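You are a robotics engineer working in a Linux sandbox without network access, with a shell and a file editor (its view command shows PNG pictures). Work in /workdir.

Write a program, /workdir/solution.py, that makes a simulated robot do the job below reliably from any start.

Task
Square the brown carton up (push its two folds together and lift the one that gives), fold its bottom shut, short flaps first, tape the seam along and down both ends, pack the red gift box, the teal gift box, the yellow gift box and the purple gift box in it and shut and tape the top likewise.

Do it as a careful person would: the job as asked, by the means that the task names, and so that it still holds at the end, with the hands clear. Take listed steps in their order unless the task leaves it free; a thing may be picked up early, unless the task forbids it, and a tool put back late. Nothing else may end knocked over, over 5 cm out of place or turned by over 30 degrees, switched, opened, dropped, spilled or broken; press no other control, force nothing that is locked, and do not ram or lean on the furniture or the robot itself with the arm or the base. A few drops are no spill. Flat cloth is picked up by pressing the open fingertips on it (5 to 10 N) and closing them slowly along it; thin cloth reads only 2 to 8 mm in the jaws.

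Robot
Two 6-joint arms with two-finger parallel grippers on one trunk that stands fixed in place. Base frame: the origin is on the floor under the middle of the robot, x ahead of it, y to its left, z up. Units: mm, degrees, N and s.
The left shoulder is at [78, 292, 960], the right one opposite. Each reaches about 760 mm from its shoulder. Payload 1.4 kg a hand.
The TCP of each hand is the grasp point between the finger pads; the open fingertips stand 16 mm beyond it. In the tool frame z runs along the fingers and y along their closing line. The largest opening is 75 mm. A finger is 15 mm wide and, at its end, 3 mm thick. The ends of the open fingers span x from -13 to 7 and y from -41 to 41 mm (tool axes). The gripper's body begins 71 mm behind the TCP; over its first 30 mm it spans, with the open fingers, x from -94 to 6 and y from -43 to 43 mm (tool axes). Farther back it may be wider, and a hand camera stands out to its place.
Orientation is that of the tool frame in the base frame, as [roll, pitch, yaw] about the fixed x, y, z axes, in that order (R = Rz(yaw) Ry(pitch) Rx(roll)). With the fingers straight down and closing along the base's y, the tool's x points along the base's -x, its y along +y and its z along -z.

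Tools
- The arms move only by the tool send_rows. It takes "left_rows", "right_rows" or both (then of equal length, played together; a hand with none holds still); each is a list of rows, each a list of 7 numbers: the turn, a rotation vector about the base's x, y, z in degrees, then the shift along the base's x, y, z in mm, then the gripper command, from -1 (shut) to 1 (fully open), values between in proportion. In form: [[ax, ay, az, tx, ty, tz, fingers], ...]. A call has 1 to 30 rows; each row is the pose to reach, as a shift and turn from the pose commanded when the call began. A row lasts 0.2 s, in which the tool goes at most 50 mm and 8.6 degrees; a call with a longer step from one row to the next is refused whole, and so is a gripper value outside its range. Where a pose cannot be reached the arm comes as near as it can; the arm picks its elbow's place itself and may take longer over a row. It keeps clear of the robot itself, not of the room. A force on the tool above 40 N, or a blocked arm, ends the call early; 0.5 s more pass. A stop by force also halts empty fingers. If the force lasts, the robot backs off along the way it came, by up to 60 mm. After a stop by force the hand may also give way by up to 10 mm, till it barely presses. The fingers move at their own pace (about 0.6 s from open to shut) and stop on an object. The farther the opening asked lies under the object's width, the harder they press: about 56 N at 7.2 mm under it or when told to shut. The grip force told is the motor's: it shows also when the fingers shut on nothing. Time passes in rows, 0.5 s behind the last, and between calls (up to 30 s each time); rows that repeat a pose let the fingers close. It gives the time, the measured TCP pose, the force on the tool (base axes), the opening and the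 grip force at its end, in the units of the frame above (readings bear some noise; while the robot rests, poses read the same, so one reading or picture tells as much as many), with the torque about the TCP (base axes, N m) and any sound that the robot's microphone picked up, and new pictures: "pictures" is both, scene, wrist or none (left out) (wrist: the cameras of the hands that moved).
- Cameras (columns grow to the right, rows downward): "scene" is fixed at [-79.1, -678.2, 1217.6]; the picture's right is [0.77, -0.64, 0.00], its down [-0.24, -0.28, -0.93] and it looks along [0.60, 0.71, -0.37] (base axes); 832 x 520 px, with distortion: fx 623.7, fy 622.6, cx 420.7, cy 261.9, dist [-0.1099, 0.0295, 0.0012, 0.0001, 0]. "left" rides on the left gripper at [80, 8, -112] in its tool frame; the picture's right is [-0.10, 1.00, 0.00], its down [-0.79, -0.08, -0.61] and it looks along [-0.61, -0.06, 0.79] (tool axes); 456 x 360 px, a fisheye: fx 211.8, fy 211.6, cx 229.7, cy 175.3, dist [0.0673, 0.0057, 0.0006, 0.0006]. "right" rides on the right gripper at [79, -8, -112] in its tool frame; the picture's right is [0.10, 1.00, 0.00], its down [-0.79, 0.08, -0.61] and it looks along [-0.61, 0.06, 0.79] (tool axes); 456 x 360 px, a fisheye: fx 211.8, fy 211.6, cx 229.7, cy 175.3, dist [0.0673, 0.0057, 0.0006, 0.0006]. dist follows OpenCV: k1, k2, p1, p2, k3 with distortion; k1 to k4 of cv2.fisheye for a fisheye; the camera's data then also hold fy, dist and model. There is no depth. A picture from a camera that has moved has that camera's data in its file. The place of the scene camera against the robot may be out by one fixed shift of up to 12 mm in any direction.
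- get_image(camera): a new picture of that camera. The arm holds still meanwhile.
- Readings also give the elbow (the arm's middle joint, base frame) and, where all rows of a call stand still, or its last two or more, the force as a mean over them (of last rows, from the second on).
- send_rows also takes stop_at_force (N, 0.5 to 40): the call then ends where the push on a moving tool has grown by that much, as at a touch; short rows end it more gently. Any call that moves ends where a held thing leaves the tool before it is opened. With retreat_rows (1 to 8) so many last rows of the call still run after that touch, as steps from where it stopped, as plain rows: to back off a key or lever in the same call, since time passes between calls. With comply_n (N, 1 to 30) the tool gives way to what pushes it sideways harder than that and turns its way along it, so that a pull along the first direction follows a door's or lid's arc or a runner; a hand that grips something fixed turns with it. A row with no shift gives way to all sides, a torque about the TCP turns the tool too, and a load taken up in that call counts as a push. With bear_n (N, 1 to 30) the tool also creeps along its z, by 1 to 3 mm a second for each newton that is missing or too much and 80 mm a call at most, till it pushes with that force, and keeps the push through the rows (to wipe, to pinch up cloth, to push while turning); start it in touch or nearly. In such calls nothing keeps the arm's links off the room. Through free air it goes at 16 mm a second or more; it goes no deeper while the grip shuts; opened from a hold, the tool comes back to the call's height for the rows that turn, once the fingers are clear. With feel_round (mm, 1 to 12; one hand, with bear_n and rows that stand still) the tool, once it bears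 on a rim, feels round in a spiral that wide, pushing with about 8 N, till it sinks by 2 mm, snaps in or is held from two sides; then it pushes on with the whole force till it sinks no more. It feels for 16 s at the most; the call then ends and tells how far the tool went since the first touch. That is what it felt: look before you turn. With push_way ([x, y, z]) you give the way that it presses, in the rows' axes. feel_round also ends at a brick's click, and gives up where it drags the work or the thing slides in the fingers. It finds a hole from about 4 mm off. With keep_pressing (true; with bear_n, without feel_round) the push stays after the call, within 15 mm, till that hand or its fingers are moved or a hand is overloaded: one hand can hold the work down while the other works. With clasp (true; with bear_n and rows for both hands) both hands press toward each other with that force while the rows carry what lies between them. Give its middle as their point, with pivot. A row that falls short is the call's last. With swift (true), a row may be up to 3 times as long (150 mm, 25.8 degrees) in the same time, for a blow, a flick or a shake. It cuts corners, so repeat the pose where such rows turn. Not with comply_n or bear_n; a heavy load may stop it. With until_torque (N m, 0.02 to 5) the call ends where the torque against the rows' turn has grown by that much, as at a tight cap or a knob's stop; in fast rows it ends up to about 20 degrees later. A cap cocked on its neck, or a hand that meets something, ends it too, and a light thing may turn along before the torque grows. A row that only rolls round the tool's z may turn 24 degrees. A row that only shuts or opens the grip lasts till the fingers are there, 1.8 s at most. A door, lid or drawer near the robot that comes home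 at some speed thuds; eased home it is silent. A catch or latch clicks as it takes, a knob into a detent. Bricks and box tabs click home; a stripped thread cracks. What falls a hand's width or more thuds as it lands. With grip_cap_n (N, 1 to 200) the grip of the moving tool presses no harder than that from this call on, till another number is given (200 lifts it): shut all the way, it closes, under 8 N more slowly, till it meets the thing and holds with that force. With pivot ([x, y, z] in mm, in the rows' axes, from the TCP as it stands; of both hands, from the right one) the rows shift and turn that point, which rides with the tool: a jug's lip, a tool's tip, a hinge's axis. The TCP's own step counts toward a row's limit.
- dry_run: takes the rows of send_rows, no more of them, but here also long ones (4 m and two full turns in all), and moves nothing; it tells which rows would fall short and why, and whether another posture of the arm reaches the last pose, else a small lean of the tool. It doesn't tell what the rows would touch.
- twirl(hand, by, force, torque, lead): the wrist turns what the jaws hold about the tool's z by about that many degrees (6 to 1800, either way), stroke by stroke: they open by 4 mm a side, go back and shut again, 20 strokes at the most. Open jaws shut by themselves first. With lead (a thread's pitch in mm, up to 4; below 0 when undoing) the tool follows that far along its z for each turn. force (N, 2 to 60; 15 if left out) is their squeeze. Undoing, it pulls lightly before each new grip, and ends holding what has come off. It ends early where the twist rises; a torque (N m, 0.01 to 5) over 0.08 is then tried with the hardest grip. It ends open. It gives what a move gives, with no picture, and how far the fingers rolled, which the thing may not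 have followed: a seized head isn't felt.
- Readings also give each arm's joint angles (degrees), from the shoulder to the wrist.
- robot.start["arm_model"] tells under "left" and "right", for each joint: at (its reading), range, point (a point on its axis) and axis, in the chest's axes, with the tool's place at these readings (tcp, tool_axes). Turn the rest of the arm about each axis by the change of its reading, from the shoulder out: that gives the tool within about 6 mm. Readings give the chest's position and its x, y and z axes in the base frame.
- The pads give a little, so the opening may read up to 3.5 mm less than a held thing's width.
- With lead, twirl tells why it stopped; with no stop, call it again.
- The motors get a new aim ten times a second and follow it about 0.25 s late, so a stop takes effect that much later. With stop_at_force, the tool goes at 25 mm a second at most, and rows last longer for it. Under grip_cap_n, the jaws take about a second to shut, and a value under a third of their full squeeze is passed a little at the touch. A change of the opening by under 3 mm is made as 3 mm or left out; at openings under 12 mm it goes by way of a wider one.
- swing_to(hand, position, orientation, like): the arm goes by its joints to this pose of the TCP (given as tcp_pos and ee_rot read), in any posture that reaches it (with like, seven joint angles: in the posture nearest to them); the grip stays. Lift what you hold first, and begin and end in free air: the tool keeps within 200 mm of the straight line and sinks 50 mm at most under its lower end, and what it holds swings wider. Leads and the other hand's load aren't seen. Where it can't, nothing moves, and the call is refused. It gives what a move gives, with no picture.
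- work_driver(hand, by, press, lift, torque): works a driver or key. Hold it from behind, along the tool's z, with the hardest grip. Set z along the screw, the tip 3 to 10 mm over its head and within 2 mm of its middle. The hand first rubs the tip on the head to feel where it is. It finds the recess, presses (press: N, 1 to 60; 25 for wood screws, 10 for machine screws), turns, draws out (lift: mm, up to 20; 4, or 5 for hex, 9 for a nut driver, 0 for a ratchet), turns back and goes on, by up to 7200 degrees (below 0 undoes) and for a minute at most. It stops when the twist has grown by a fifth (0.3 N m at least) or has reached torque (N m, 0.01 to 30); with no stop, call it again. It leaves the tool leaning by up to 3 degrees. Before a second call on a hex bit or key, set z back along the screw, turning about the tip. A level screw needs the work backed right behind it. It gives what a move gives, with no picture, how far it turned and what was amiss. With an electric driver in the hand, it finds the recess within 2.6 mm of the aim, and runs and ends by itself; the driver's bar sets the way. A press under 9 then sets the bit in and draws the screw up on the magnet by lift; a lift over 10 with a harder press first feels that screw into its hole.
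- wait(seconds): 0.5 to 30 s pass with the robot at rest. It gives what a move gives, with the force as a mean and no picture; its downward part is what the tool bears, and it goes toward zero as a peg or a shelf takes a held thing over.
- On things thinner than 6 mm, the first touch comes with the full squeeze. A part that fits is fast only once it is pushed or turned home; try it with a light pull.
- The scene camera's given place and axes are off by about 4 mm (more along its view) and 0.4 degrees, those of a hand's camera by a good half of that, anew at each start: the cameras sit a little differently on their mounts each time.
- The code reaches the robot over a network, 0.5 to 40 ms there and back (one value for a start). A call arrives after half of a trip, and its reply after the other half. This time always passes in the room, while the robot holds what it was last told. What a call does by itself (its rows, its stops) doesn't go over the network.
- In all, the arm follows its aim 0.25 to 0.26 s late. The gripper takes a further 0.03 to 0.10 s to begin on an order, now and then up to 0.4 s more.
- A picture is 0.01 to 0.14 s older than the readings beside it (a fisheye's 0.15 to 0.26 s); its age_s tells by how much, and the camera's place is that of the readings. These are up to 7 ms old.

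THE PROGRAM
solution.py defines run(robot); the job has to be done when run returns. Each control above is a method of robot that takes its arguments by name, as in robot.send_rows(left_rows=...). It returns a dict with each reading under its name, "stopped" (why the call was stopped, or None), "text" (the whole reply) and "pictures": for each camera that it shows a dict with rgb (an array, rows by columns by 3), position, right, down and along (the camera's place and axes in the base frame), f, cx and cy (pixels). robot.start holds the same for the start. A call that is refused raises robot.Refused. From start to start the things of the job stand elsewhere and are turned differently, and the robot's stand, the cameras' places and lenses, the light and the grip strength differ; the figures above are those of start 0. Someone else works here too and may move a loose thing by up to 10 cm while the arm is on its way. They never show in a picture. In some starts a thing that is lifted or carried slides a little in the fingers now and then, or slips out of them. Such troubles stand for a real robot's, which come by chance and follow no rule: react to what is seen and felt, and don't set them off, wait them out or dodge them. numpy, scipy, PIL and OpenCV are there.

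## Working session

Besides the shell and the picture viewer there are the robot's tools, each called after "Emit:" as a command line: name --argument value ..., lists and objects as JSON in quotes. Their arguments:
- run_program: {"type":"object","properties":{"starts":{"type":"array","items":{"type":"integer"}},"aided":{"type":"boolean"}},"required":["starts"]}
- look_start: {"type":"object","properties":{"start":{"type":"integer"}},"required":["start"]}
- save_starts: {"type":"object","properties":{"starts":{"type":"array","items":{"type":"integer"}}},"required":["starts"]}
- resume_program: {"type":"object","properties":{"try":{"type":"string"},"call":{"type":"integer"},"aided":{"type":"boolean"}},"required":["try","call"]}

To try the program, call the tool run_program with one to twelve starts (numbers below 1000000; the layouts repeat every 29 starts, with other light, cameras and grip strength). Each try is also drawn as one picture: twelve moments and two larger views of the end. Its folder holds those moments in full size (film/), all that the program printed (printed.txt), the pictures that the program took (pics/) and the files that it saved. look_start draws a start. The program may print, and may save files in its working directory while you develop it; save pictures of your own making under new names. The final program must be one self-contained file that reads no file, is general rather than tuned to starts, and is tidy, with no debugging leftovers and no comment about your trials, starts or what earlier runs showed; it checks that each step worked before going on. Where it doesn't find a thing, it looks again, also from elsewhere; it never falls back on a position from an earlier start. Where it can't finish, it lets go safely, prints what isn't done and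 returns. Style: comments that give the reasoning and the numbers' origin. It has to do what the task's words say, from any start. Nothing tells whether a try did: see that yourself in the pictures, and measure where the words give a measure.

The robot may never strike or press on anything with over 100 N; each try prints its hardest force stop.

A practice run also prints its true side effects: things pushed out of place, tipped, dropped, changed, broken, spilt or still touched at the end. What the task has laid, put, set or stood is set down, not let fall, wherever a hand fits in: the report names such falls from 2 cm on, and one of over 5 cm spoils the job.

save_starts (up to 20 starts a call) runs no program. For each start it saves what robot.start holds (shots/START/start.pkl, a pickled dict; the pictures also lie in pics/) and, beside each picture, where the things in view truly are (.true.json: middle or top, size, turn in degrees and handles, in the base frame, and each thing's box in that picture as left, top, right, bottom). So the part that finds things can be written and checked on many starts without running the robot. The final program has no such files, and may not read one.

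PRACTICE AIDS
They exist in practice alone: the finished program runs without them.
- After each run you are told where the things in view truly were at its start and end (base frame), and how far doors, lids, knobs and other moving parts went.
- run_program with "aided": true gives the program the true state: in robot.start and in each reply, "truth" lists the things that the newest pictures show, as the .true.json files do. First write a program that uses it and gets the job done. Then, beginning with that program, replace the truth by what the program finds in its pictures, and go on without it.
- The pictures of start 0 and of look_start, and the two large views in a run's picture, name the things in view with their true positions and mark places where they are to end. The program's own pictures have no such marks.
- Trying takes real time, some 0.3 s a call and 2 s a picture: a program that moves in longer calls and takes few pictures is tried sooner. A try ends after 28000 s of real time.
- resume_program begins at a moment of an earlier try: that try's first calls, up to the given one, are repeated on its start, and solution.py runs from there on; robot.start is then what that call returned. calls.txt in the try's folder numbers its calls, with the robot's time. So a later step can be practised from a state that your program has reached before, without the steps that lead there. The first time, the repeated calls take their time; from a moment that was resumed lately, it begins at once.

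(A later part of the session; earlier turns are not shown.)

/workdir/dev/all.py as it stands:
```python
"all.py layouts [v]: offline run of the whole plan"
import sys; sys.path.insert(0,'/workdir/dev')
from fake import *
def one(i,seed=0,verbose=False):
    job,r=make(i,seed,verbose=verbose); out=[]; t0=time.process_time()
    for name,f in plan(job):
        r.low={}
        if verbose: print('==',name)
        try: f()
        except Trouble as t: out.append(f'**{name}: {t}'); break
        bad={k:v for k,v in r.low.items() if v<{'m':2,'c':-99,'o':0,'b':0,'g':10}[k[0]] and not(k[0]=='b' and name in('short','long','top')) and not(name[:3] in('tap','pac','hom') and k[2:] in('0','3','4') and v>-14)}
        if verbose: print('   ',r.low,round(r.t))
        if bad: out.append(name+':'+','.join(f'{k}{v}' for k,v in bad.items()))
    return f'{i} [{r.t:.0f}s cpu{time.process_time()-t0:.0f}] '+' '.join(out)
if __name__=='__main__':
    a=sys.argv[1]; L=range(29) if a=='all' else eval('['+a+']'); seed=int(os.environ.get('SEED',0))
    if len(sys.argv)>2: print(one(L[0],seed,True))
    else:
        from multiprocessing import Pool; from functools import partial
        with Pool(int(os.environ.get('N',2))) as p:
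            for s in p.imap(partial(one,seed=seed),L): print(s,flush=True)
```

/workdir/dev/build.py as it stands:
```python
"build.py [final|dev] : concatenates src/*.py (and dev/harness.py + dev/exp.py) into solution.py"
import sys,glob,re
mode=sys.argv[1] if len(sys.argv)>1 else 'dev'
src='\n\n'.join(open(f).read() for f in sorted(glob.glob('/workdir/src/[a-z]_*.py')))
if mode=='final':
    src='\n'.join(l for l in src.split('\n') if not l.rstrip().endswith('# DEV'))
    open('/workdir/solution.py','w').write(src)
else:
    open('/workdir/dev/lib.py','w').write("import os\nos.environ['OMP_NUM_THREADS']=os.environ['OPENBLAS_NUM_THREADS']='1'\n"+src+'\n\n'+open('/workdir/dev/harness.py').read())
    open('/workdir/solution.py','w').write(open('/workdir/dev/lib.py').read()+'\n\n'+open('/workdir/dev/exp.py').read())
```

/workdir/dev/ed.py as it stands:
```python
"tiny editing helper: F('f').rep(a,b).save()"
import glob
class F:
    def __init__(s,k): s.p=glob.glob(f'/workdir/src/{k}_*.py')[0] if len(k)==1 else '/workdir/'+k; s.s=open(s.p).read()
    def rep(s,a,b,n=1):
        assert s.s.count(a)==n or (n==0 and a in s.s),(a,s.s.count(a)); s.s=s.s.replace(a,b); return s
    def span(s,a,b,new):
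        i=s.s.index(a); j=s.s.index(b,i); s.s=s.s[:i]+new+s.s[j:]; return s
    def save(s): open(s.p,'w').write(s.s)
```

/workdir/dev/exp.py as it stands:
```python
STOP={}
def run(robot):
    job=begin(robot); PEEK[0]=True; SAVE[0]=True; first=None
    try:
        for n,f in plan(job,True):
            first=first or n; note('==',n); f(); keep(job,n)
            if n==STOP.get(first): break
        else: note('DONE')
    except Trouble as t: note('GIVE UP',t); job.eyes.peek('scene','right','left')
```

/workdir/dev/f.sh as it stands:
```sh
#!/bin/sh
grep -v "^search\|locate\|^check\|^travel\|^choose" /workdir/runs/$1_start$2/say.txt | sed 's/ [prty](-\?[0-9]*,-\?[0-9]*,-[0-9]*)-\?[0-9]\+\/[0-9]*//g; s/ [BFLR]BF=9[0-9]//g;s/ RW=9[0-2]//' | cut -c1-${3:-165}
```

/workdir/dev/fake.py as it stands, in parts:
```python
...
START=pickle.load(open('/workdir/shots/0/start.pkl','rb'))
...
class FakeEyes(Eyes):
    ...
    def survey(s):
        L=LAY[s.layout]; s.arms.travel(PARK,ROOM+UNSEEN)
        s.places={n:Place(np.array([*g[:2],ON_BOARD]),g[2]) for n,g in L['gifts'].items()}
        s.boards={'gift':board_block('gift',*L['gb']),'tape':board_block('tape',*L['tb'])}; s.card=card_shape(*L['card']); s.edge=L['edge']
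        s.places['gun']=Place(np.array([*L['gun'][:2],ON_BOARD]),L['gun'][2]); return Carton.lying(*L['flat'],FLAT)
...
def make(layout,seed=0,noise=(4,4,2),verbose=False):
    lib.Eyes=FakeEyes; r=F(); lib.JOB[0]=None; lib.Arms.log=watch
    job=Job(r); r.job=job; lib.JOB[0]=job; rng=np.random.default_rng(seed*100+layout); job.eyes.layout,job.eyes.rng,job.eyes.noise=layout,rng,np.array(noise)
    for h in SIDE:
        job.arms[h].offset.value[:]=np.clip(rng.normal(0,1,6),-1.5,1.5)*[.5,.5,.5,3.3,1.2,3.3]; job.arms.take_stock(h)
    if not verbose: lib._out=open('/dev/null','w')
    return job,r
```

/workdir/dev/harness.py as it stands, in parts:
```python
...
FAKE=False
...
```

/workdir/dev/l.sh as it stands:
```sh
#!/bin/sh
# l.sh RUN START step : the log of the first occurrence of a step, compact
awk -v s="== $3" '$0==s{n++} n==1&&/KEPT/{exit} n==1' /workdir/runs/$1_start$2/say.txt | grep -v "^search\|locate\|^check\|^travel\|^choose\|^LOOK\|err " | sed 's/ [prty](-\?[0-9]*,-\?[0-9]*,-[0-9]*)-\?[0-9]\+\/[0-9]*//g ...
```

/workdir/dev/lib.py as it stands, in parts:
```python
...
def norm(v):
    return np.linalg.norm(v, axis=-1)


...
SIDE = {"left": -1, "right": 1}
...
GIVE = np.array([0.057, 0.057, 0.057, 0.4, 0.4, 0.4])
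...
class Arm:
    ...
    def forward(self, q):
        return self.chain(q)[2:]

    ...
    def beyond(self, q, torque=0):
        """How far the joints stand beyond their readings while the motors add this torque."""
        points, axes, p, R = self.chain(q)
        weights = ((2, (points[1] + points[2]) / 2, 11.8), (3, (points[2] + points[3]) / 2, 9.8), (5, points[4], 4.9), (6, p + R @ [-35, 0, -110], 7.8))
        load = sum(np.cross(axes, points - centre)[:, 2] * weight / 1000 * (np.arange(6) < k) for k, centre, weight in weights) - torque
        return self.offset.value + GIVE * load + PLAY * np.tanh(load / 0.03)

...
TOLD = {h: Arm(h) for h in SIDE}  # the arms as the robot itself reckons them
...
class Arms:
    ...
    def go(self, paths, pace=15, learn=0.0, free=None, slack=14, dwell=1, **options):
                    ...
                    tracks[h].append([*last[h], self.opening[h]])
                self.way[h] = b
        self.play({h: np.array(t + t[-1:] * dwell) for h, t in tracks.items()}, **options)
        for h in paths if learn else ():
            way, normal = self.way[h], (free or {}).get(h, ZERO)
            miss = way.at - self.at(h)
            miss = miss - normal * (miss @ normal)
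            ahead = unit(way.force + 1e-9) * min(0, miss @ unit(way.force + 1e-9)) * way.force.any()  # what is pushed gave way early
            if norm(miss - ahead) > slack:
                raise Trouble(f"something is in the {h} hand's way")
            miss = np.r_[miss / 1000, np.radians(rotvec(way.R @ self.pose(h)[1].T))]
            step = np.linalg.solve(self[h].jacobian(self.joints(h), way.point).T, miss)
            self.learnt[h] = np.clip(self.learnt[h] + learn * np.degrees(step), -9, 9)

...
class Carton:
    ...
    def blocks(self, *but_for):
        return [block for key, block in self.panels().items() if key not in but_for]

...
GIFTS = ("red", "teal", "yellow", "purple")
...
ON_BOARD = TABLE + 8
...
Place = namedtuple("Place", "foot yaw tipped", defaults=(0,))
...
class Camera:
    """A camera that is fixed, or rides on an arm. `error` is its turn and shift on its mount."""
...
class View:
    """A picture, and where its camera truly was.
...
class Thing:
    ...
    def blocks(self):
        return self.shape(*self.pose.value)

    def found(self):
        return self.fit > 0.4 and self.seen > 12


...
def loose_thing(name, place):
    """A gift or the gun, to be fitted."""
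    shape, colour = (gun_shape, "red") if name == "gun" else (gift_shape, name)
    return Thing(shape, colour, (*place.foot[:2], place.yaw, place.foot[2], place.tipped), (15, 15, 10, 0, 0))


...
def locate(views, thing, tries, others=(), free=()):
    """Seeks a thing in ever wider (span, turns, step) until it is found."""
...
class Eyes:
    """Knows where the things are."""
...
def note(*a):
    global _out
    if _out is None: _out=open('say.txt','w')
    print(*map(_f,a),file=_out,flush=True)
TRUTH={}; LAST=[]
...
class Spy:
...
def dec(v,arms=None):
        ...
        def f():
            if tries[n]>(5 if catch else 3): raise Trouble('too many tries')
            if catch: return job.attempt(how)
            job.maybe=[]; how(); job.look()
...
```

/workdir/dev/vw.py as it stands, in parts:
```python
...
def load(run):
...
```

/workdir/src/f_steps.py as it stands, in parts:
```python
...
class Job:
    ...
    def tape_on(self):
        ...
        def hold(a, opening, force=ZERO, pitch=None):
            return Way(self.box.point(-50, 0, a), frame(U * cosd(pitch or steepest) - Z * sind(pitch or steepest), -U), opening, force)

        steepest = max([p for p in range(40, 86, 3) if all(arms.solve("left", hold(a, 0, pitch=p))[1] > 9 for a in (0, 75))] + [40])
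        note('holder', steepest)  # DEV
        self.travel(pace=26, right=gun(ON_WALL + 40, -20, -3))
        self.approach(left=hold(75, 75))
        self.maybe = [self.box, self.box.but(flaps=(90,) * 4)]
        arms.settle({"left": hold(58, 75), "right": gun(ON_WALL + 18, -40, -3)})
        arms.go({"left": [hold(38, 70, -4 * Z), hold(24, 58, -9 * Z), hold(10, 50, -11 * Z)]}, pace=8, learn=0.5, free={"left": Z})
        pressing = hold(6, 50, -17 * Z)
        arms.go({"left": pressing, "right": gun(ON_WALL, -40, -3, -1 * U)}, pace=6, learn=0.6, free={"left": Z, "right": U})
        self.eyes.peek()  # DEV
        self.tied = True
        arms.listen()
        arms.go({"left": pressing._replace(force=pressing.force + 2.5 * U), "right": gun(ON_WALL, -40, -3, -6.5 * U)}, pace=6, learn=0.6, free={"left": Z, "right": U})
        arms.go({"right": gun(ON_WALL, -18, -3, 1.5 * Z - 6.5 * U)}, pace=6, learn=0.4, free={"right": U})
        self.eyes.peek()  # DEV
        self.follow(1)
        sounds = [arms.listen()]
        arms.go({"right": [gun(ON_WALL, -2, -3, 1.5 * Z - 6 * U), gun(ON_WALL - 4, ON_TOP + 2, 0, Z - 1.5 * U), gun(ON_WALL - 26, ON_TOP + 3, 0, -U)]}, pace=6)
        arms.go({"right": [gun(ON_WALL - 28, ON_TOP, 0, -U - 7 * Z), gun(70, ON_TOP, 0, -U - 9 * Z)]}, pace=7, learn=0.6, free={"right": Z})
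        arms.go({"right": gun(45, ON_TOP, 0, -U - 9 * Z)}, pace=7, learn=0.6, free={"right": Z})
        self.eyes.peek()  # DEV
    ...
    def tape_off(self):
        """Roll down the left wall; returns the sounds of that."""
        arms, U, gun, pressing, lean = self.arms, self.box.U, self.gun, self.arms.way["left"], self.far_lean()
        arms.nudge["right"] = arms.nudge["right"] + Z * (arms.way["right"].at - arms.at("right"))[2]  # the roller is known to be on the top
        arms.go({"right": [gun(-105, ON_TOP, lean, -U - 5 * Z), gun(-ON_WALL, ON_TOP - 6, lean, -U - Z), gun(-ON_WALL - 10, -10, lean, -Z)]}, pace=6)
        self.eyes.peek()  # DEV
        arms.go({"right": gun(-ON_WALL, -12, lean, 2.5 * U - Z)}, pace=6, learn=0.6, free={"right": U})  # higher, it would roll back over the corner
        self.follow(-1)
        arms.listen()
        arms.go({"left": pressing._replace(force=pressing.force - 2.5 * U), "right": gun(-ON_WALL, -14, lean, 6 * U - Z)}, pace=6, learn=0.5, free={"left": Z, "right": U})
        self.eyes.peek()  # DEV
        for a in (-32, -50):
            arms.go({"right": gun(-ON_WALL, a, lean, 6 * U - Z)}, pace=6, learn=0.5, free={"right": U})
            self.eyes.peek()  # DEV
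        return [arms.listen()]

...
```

```bash
cd /workdir/dev; python3 - <<'E'
from ed import F
F('e').rep("""        for name in GIFTS:
            locate(views, things[name], [((200, 180), range(0, 90, 18), 7), ((260, 600), range(0, 90, 18), 7)])
""","""        for span, name in product([(200, 180), (200, 180), (260, 600)], GIFTS):  # the second time it is known which gift hides which
            if not things[name].found():
                others = [b for other in GIFTS if other != name and things[other].fit > 0.25 for b in things[other].blocks()]
                things[name] = loose_thing(name, Place(np.array([500, 150, ON_BOARD]), 0))
                locate(views, things[name], [(span, range(0, 90, 18), 7)], others)
""").rep("""        things = {name: loose_thing(name, Place(np.array([500, 150, ON_BOARD]), 0)) for name in GIFTS}
        things["gun"] = loose_thing("gun", Place(np.array([580, -480, ON_BOARD]), 0))
""","""        left, right = Place(np.array([500, 150, ON_BOARD]), 0), Place(np.array([580, -480, ON_BOARD]), 0)
        things = {name: loose_thing(name, right if name == "gun" else left) for name in (*GIFTS, "gun")}
""").rep("things[name] = loose_thing(name, Place(np.array([500, 150, ON_BOARD]), 0))","things[name] = loose_thing(name, left)").save()
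E
cd ..; python3 dev/build.py; cat dev/vw.py | head -30; cat > dev/sv.py <<'E'
"sv.py RUN START..: the survey again, offline, from saved pictures"
from fake import *
import glob,io
def one(s):
    d=f'/workdir/runs/{sys.argv[1]}_start{s}'; T=[pickle.load(open(f,'rb')) for f in sorted(glob.glob(d+'/take*.pkl'),key=lambda f:int(f.split('take')[-1][:-4]))[:19]]
    job,r=make(0); lib._out=out=io.StringIO(); A=job.arms
    for h in SIDE: A[h].offset.value[:]=0
    e=Eyes.__new__(Eyes); e.__dict__.update(dec(T[0][6],A)); e.arms=A; TRUTH.clear(); [TRUTH.update(t[4]) for t in T]
    st=dec(T[0][6],A); e.cameras=CAM(T,A)
    n=[k for k,t in enumerate(T) if t[0]=='scene'][1]
    e.tour=lambda b:[View(e.cameras[t[0]],*t[1:4]) for t in T[:n+1]]
    try: e.survey()
    except Trouble as t: note(t)
    return str(s)+' '+'\n'.join(l[:230] for l in out.getvalue().split('\n') if l[:4] in('fits','flat','not ') or 'locate' in l and len(sys.argv)==3)
def CAM(T,A):
    C={'scene':Camera(T[0][1])}
    for h in SIDE:
        t=next(t for t in T if t[0]==h); C[h]=Camera(t[1],A[h],TOLD[h].forward(t[2]-A[h].beyond(t[2])))
    return C
if __name__=='__main__':
    from multiprocessing import Pool
    with Pool(2) as p:
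        for x in p.imap(one,sys.argv[2:]): print(x)
E
cd dev; time python3 sv.py 082 128
```

```text
"experiment: error model from wide surveys, with true object poses"
from lib import *
import lib,glob
lib._out=sys.stdout
def truth_of(L):
    T={}
    for r in L:
        for t in r.get('truth') or []: T[t['name']]=t
    return T
def flat_truth(T):
    C={n[13:]:np.array(t['centre'],float) for n,t in T.items() if n.startswith('brown carton ') and 'centre' in t}
    f=Carton.lying(0,0,0,FLAT).panels(); key={'left':(SHORT,-1),'right':(SHORT,1),'back':(LONG,1),'front':(LONG,-1)}
    A=[];B=[]
    for n,c in C.items():
        w=n.split(); A.append(f[(0 if w[1]=='wall' else 1 if w[1]=='bottom' else -1,*key[w[0]])].centre); B.append(c)
    A,B=np.array(A),np.array(B); r=least_squares(lambda p:((A@yawed(p[2]).T+[p[0],p[1],0])-B)[:,:2].ravel(),[450,-100,-80])
    return r.x,np.abs(r.fun).max(),(A-B)[:,2]
def shapes():
    return dict(flat=lambda x,y,a:Carton.lying(x,y,a,FLAT).blocks(),gift=lambda x,y,a:[gift_block(Place(np.array([x,y,ON_BOARD]),a))],
      gb=lambda x,y,a:[Block((x,y,TABLE+4),yawed(a),(200,200,8))],tb=lambda x,y,a:[Block((x,y,TABLE+4),yawed(a),(160,330,8))])
def things_of(T):
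    S=shapes(); P=lambda n:(*T[n]['centre'][:2],T[n]['yaw'])
    return [Thing(S['flat'],'brown',flat_truth(T)[0],(.3,.3,.1)),Thing(S['gb'],'brown',P('gift board'),(.3,.3,.3)),Thing(S['tb'],'brown',P('tape board'),(.3,.3,.3))]+[Thing(S['gift'],g,P(g+' gift box'),(.3,.3,.3)) for g in GIFTS]
def tool(r,h): return np.array(r[h+'_tcp_pos']),Rotation.from_euler('xyz',r[h+'_ee_rot'],degrees=True).as_matrix()
def load(run):
    L=pickle.load(open(glob.glob(f'/workdir/runs/{run}/log.pkl')[0],'rb')); V=[]; rays={c:coarse_rays(p) for c,p in L[0]['pictures'].items()}
    mount={}
    for h in SIDE: p,R=tool(L[0],h); c,A=told_pose(L[0]['pictures'][h]); mount[h]=((c-p)@R,R.T@A)
    G=np.array([(x,y,TABLE) for x in range(450,800,12) for y in range(-600,380,12)])
    for r in L:multiprocessing.pool.RemoteTraceback: 
"""
Traceback (most recent call last):
  File "/workdir/dev/sv.py", line 10, in one
    n=[k for k,t in enumerate(T) if t[0]=='scene'][1]
      ~~~~~~~~~~~~~~~~~~~~~~~~~~~~~~~~~~~~~~~~~~~~^^^
IndexError: list index out of range
"""

The above exception was the direct cause of the following exception:

Traceback (most recent call last):
  File "/workdir/dev/sv.py", line 23, in <module>
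    for x in p.imap(one,sys.argv[2:]): print(x)
             ~~~~~~^^^^^^^^^^^^^^^^^^
IndexError: list index out of range

real	0m0.548s
user	0m0.480s
sys	0m0.058s
```

```bash
cd /workdir/dev; sed -i 's/\[:19\]\]/[:20]]/' sv.py; time python3 sv.py 082 128 2>&1 | tail -16 | cut -c1-230;  python3 sv.py 082 116 120 123 127 133 134 2>&1 | grep -v "^flat" | cut -c1-150
```

```text
128   locate brown [ 395.  -201.6  -78.2] 86 109
  locate brown [ 395.4 -203.3  -78.2] 85 108
  locate red [382.4   1.3   2.3 748.    0. ] 62 127
  locate teal [483.6   0.8  86.5 748.    0. ] 49 83
  locate yellow [382.8 103.6  -3.2 748.    0. ] 52 94
  locate purple [483.6 101.8   4.3 748.    0. ] 45 91
  locate red [ 528.2 -518.4    7.4  748.     0. ] 57 138
  locate brown [ 495.8 -536.3    8.6] 74 127
  locate brown [432.6  51.4  -0.5] 69 114
  locate white [ 719.3 -292.8   -7.7] 63 197
fits 89 {'red': 80, 'teal': 52, 'yellow': 41, 'purple': 58, 'gun': 59, 'tape': 90, 'gift': 90, 'card': 62} card [ 719.3 -292.8   -7.7]
flat [-0.5 -1.4 -0.4] red [ 1.  -0.2 -0.3] teal [ 1.2 -0.8 -0.6] yellow [ 1.8  0.3 -0.9] purple [ 2.1 -0.6 -0.2] gun [-2.6 -1.  -0.7] tape [-2.5 -1.4 -0.4] gift [ 1.7 -0.5 -0.4]
116 fits 96 {'red': 85, 'teal': 66, 'yellow': 70, 'purple': 73, 'gun': 61, 'tape': 94, 'gift': 97, 'card': 89} card [ 720.9 -180.8    1.8]
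120 fits 93 {'red': 83, 'teal': 70, 'yellow': 79, 'purple': 75, 'gun': 75, 'tape': 96, 'gift': 92, 'card': 92} card [ 833.9 -189.3   -3.6]
123 fits 94 {'red': 86, 'teal': 62, 'yellow': 71, 'purple': 69, 'gun': 70, 'tape': 74, 'gift': 91, 'card': 81} card [ 669.4 -141.7   -3.6]
127 fits 95 {'red': 80, 'teal': 63, 'yellow': 67, 'purple': 68, 'gun': 59, 'tape': 91, 'gift': 94, 'card': 92} card [ 782.  -173.7   -9. ]
133 fits 95 {'red': 83, 'teal': 64, 'yellow': 72, 'purple': 65, 'gun': 64, 'tape': 87, 'gift': 93, 'card': 92} card [ 762.7 -226.2    0.7]
134 fits 91 {'red': 87, 'teal': 72, 'yellow': 63, 'purple': 66, 'gun': 70, 'tape': 94, 'gift': 93, 'card': 90} card [870.2 -72.8  -2.1]
real	0m10.503s
user	0m10.222s
sys	0m0.456s
```

```bash
cd /workdir; python3 - <<'E'
import glob,re,numpy as np,collections
C=collections.defaultdict(list)
for f in glob.glob('runs/08[02]_*/say.txt'):
    for l in open(f):
        m=re.match(r'(close|check|FOUND) (\w+) \[(.*)\] (\d+) (\d+)( \d+)?',l)
        if m and (int(m[5])>0 or int(m[4])==0): C[m[1],m[2]].append((int(m[4]),int(m[5]),f[5:17]))
for k,v in sorted(C.items()):
    if k[0]!='check' or 1: print(k,len(v),np.percentile([x[0] for x in v],[2,10,50]).round(),[x for x in sorted(v) if x[0]<48][:3] if k[0]!='check' else '')
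E
dev/f.sh 082 130 | grep -A12 "not where it was: red" | cut -c1-150 | grep -v "^  *(\|^[0-9]" | head -5;  dev/f.sh 082 130 | grep -B7 -A22 "CUT" | cut -c1-130 | grep -v "^  *(" | sed 's/stopped in.*//'
```

```text
('FOUND', 'gun') 1 [74. 74. 74.] []
('FOUND', 'red') 1 [86. 86. 86.] []
('FOUND', 'teal') 1 [58. 58. 58.] []
('FOUND', 'yellow') 1 [55. 55. 55.] []
('check', 'gun') 367 [48. 52. 71.] 
('check', 'purple') 311 [22. 53. 74.] 
('check', 'red') 234 [ 0. 56. 82.] 
('check', 'teal') 260 [ 0. 45. 68.] 
('check', 'yellow') 286 [ 0. 48. 70.] 
('close', 'gun') 76 [69. 75. 84.] []
('close', 'purple') 40 [61. 82. 98.] []
('close', 'red') 43 [52. 68. 98.] [(2, 1, '082_start130')]
('close', 'teal') 41 [75. 83. 95.] []
('close', 'yellow') 41 [44. 71. 98.] [(0, 0, '082_start123')]
TROUBLE not where it was: red
      t90
LOOK 84 [ 477.5 -157.6  -52.2   91.    -0.1    0.9    0.6    0.9] up
   err [-1.5  0.4  0.5] -0.3 corner 88.7
FOUND red [376.6 114.6 -60.4 740.    0. ] 86 65
693 1190s r(381,-263,-18) e(-1,2,5) F(0,0,-1) o52  
694 1191s r(382,-264,-24) e(-1,0,-1) F(0,0,-1) o52  
close gun [-0.1 -0.  -0.2  0.   0. ] 77 41 53
696 1193s r(383,-264,-66) e(1,0,2) F(0,0,-1) o52  
697 1195s r(383,-265,-69) e(0,0,-1) F(0,0,-1) o22  
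grip [21.8]
698 1198s r(389,-256,21) e(6,9,14) F(0,-1,-4) o0 
CUT 
699 1198s l(-532,113,161) e(0,0,0) F(0,0,0) o75 r(389,-257,20) e(0,1,0) F(0,-1,-5) o0  
700 1199s  
TROUBLE a move was cut short: 
      BTF=90 RTF=91 RW=89 t90
704 1200s l(-532,113,161) e(0,0,0) F(0,0,0) o75 r(390,-256,22) e(0,-1,0) F(0,0,0) o0  
705 1201s l(-532,113,170) e(0,0,-1) F(0,0,2) o75  
706 1203s r(385,-270,70) e(-1,0,-5) F(-1,-1,1) o0  
707 1208s l(-443,55,149) e(-1,-1,-2) F(0,0,2) o75 r(-173,-151,151) e(0,0,0) F(0,0,0) o75  
LOOK 76 [ 474.5 -154.8  -52.5   91.2   90.    90.    86.6   86. ] up
   err [-2.   0.7  0.5] -0.2 corner 88.7 LTF=90 FTF=90 BTF=90 RTF=91
FOUND gun [ 551.7 -578.3   28.9  748.     0. ] 74 99
711 1211s  
=== KEPT tape2 at call 711
== tape2
712 1217s l(-529,110,146) e(2,-2,0) F(0,0,0) o75 r(393,-280,9) e(-2,3,2) F(0,0,0) o52  
close gun [ 1.  -0.8 -1.6  0.   0. ] 87 52 60
714 1218s r(393,-280,-23) e(-1,3,0) F(1,0,0) o52  
715 1219s r(391,-281,-27) e(-2,2,-4) F(0,0,1) o52  
716 1220s r(392,-284,-25) e(-1,-1,-2) F(0,-1,1) o52  
close gun [-1.1  0.2  0.1  0.   0. ] 83 43 52
718 1221s r(397,-285,-58) e(5,-1,10) F(0,1,-1) o52  
719 1222s r(393,-286,-68) e(0,-2,0) F(0,0,-1) o52  
```

```bash
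cd /workdir; for s in 130 137 143 138; do dev/f.sh 082 $s 200 | awk -v s=$s '/^== /{st=$2} /^both/{b=$0} /^[0-9]/{p=$0} /TROUBLE some/{print s,st,p}' | sed 's/ o0//g' | cut -c1-130; done; dev/l.sh 082 137 top | tail -14 | cut -c1-160
```

```text
130 long 168 328s l(-10,-83,61) e(0,-28,8) F(1,6,-6) L83/14 r(15,73,66) e(6,16,11) F(0,-7,-4) L64/14  
130 long 189 361s l(-10,-84,60) e(-3,-29,6) F(1,6,-6) L78/13 r(17,72,63) e(10,16,9) F(-1,-7,-4) L58/14  
130 tape2 729 1247s l(-67,-2,8) e(-17,-2,-2) F(4,0,-14) o49 L69/9  
130 tape2 764 1314s l(-66,-2,9) e(-16,-2,-1) F(3,0,-15) o49 L72/10  
130 tape2 800 1381s l(-67,-3,8) e(-17,-3,-2) F(4,0,-15) o51 L71/10  
137 long 185 362s l(-8,-85,64) e(1,-31,12) F(1,6,-5) L79/13 r(13,74,65) e(4,17,10) F(0,-8,-4) L61/15  
143 long 179 352s l(-9,-84,65) e(0,-29,12) F(0,6,-6) L81/14 r(13,73,65) e(4,17,11) F(0,-7,-4) L61/14  
138 long 239 441s l(-12,-82,60) e(-1,-27,8) F(3,5,-7) L81/14 r(16,73,65) e(5,17,11) F(0,-7,-4) L61/15  
sight [ 0.2 -0.1 1.9] 87 27
569 971s l(-29,-107,92) e(0,4,3) F(2,0,-1) 
570 972s l(-28,-106,77) e(1,-3,1) F(2,0,-1) 
571 975s l(-30,-87,62) e(-2,9,-2) F(4,1,-7) 
572 976s l(-30,-76,60) e(-2,0,-2) F(3,2,-7) L66/11 | (466,-148,792)y-52 BBF=90 BTF=17 FBF=90 FTF=64
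574 978s l(-30,-52,48) e(-2,3,-5) F(2,2,-5) | (466,-149,792)y-52 BBF=90 BTF=37 FBF=90 FTF=64
576 980s l(-29,-37,33) e(-1,-1,-3) F(1,3,-7) L73/13 | (466,-149,792)y-52 BBF=90 BTF=60 FBF=90 FTF=64
578 981s l(-33,-23,12) e(-5,4,-10) F(2,1,-7) L66/11 r(7,14,11) e(-5,-13,-11) F(0,0,-5) | (466,-149,792)y-52 BBF=90 BTF=89 FBF=90 FTF=86
580 983s l(-26,-23,10) e(2,1,6) F(3,-1,-9) L82/14 r(6,14,6) e(-6,-11,2) F(0,4,-9) | (466,-149,792)y-52 BBF=90 BTF=90 FBF=90 FTF=90
582 988s l(-25,-24,11) e(3,1,7) F(2,0,-10) L90/15 r(7,14,6) e(-5,-11,2) F(0,5,-12) | (466,-148,792)y-52 BBF=90 BTF=90 FBF=90 FTF=90
584 991s l(-29,-63,91) e(-1,4,-5) F(-1,0,1) r(14,66,98) e(2,-1,2) F(0,0,-1) 
585 996s l(-435,67,149) e(0,2,-2) F(0,0,1) o75 r(11,71,101) e(177,213,-49) F(0,0,-1) 
586 1000s r(-165,-141,151) e(0,1,0) F(0,0,0) o75 
590 1004s 
```

```bash
cd /workdir/dev; python3 - <<'E'
from ed import F
F('f').rep('pace=8, learn=0.5, free={"left": Z})','pace=8, learn=0.5, free={"left": Z}, slack=26)').rep('''-3, -1 * U)}, pace=6, learn=0.6, free={"left": Z, "right": U})''','''-3, -U)}, pace=6, learn=0.6, free=both, slack=26)''').rep('''-6.5 * U)}, pace=6, learn=0.6, free={"left": Z, "right": U})''','''-6.5 * U)}, pace=6, learn=0.6, free=both, slack=26)''').rep('''        pressing = hold(6, 50, -17 * Z)
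''','''        pressing, both = hold(6, 50, -17 * Z), {"left": Z, "right": U}
''').rep('''learn=0.5, free={"left": Z, "right": U})''','''learn=0.5, free={"left": Z, "right": U}, slack=26)''').save()
F('b').rep("""            if norm(miss - ahead) > slack:
""","""            missed(h, norm(miss - ahead), slack)  # DEV
            if norm(miss - ahead) > slack:
""").save()
open('harness.py','a').write('''

def missed(h,d,slack):
    if FAKE: return
    f=sys._getframe(2)
    if f.f_code.co_name=='settle': f=f.f_back
    open('miss.txt','a').write(f"{f.f_code.co_name}+{f.f_lineno-f.f_code.co_firstlineno} {h} {slack} {d:.1f}\\n")
''')
E
cd ..; python3 dev/build.py; rm -rf dev/snap/*; time timeout 575 python3 dev/all.py 0,1,2,3,4,5,6,7,9,11,12,14,17,18,19,21,22,27
```

```text
0 [869s cpu39] 
1 [841s cpu37] 
2 [891s cpu38] 
3 [870s cpu37] 
4 [852s cpu34] 
5 [829s cpu34] 
6 [847s cpu36] 
7 [859s cpu38] 
9 [885s cpu38] 
11 [890s cpu37] survey:mr1 open:mr1 open2:mr1 stand:mr1 square:mr1 short:mr1 long:mr1 tape:mr1 tip:mr1 up:mr1 pack0:mr1 pack0:mr1 pack1:mr1 pack1:mr1 pack1:mr1 pack2:mr1 pack2:mr1 pack3:mr1 pack3:mr1 top:mr1 tape2:mr1 home:mr1
12 [871s cpu39] 
14 [833s cpu35] 
17 [859s cpu38] 
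18 [890s cpu37] 
19 [888s cpu39] 
21 [869s cpu36] open2:mr-2
22 [868s cpu38] pack1:br-5
27 [838s cpu36] 
real	5m37.842s
user	10m47.624s
sys	0m18.658s
```

```bash
cd /workdir; dev/f.sh 082 127 | sed -n '/== open2/,/TROUBLE/p' | tail -22 | cut -c1-140; for s in 116 120 123 133 134 135 137 138 143 130; do grep "^grip" runs/082_start$s/say.txt | head -2 | tr '\n' ' '; grep -A1 "^LOOK" runs/082_start$s/say.txt | grep -o "corner [0-9]*" | head -5 | tr '\n' ' '; echo; done
```

```text
79 157s r(-8,126,13) e(-3,4,-1) F(-1,-1,0) o75  
80 167s  
      (536,-110,814)y-99 RW=109 t0
82 170s r(132,87,13) e(-5,4,0) F(0,0,0) o75  
83 174s l(-56,128,103) e(0,-7,0) F(0,2,1) o0 r(173,127,25) e(-4,-3,2) F(1,2,0) o75  
84 179s l(-354,179,293) e(1,-1,-2) F(0,1,0) o75 r(-20,181,238) e(-1,0,-3) F(0,-1,0) o75  
LOOK 81 [ 531.4 -137.5  -98.3   57.6   -0.2    2.9   -0.1   -0.9] lying
   err [ 0.6 -2.8 -0.2] 0.4 corner 57.8
88 182s  
=== KEPT open2 at call 88
== stand
spot [ 440. -135.  744.] 13.3
stand 3.3 10.5 -50 18 [[1 -0 0.09] [-0 -1 -0] [0.09 0 -1]]
89 188s r(-17,99,107) e(-3,4,0) F(0,0,-2) o46  
sight [-0.2  0.9 -0.7] 93 97
91 189s r(-16,83,108) e(-2,3,1) F(0,0,-2) o46  
92 190s r(-13,79,107) e(1,0,0) F(0,0,-1) o46  
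93 192s r(-9,64,63) e(1,-1,3) F(0,0,-3) o46  
      (525,-174,807)y-99 RW=58 t0
95 194s r(-8,78,59) e(1,-4,1) F(0,1,-2) o11  
grip [11.2]
TROUBLE a grip has missed
grip [3.9] grip [3.6 2.5] corner 12 corner 76 corner 71 corner 90 corner 89 
grip [3.2] grip [2.9 2.9] corner 12 corner 65 corner 62 corner 90 corner 90 
grip [4.1] grip [3.2 2.9] corner 2 corner 8 corner 75 corner 71 corner 91 
grip [3] grip [3.4 3] corner 2 corner 12 corner 59 corner 61 corner 90 
grip [3] grip [2.7 2.6] corner 73 corner 69 corner 90 corner 90 corner 91 
grip [3.5] grip [2.9 2.7] corner 2 corner 10 corner 75 corner 70 corner 89 
grip [8.5] grip [2.7 2.7] corner 2 corner 12 corner 66 corner 65 corner 90 
grip [5.7] grip [2.8 2.7] corner 75 corner 70 corner 90 corner 89 corner 89 
grip [6.3] grip [2.9 2.5] corner 2 corner 12 corner 74 corner 69 corner 90 
grip [3.4] grip [2.9 2.9] corner 78 corner 74 corner 90 corner 90 corner 92 
```

```bash
cd /workdir/dev; python3 - <<'E'
from ed import F
F('f').rep("((1.5, 11), 25)","((1.5, 15), 25)").save()
F('b').rep("dwell=6, grip_cap_n=force","dwell=9, grip_cap_n=force").save()
E
cd ..; python3 dev/build.py; cat > dev/s.sh <<'E'
#!/bin/sh
# s.sh RUN : one line a start
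for d in /workdir/runs/$1_*; do echo "${d##*start}: $(awk '/^== /{s=$2} /^TROUBLE/{printf "[%s: %s] ", s, substr($0,9,42)} /^DONE|^GIVE/{printf "%s", $0}' $d/say.txt)"; done
E
chmod +x dev/s.sh
```

```text
(no output)
```

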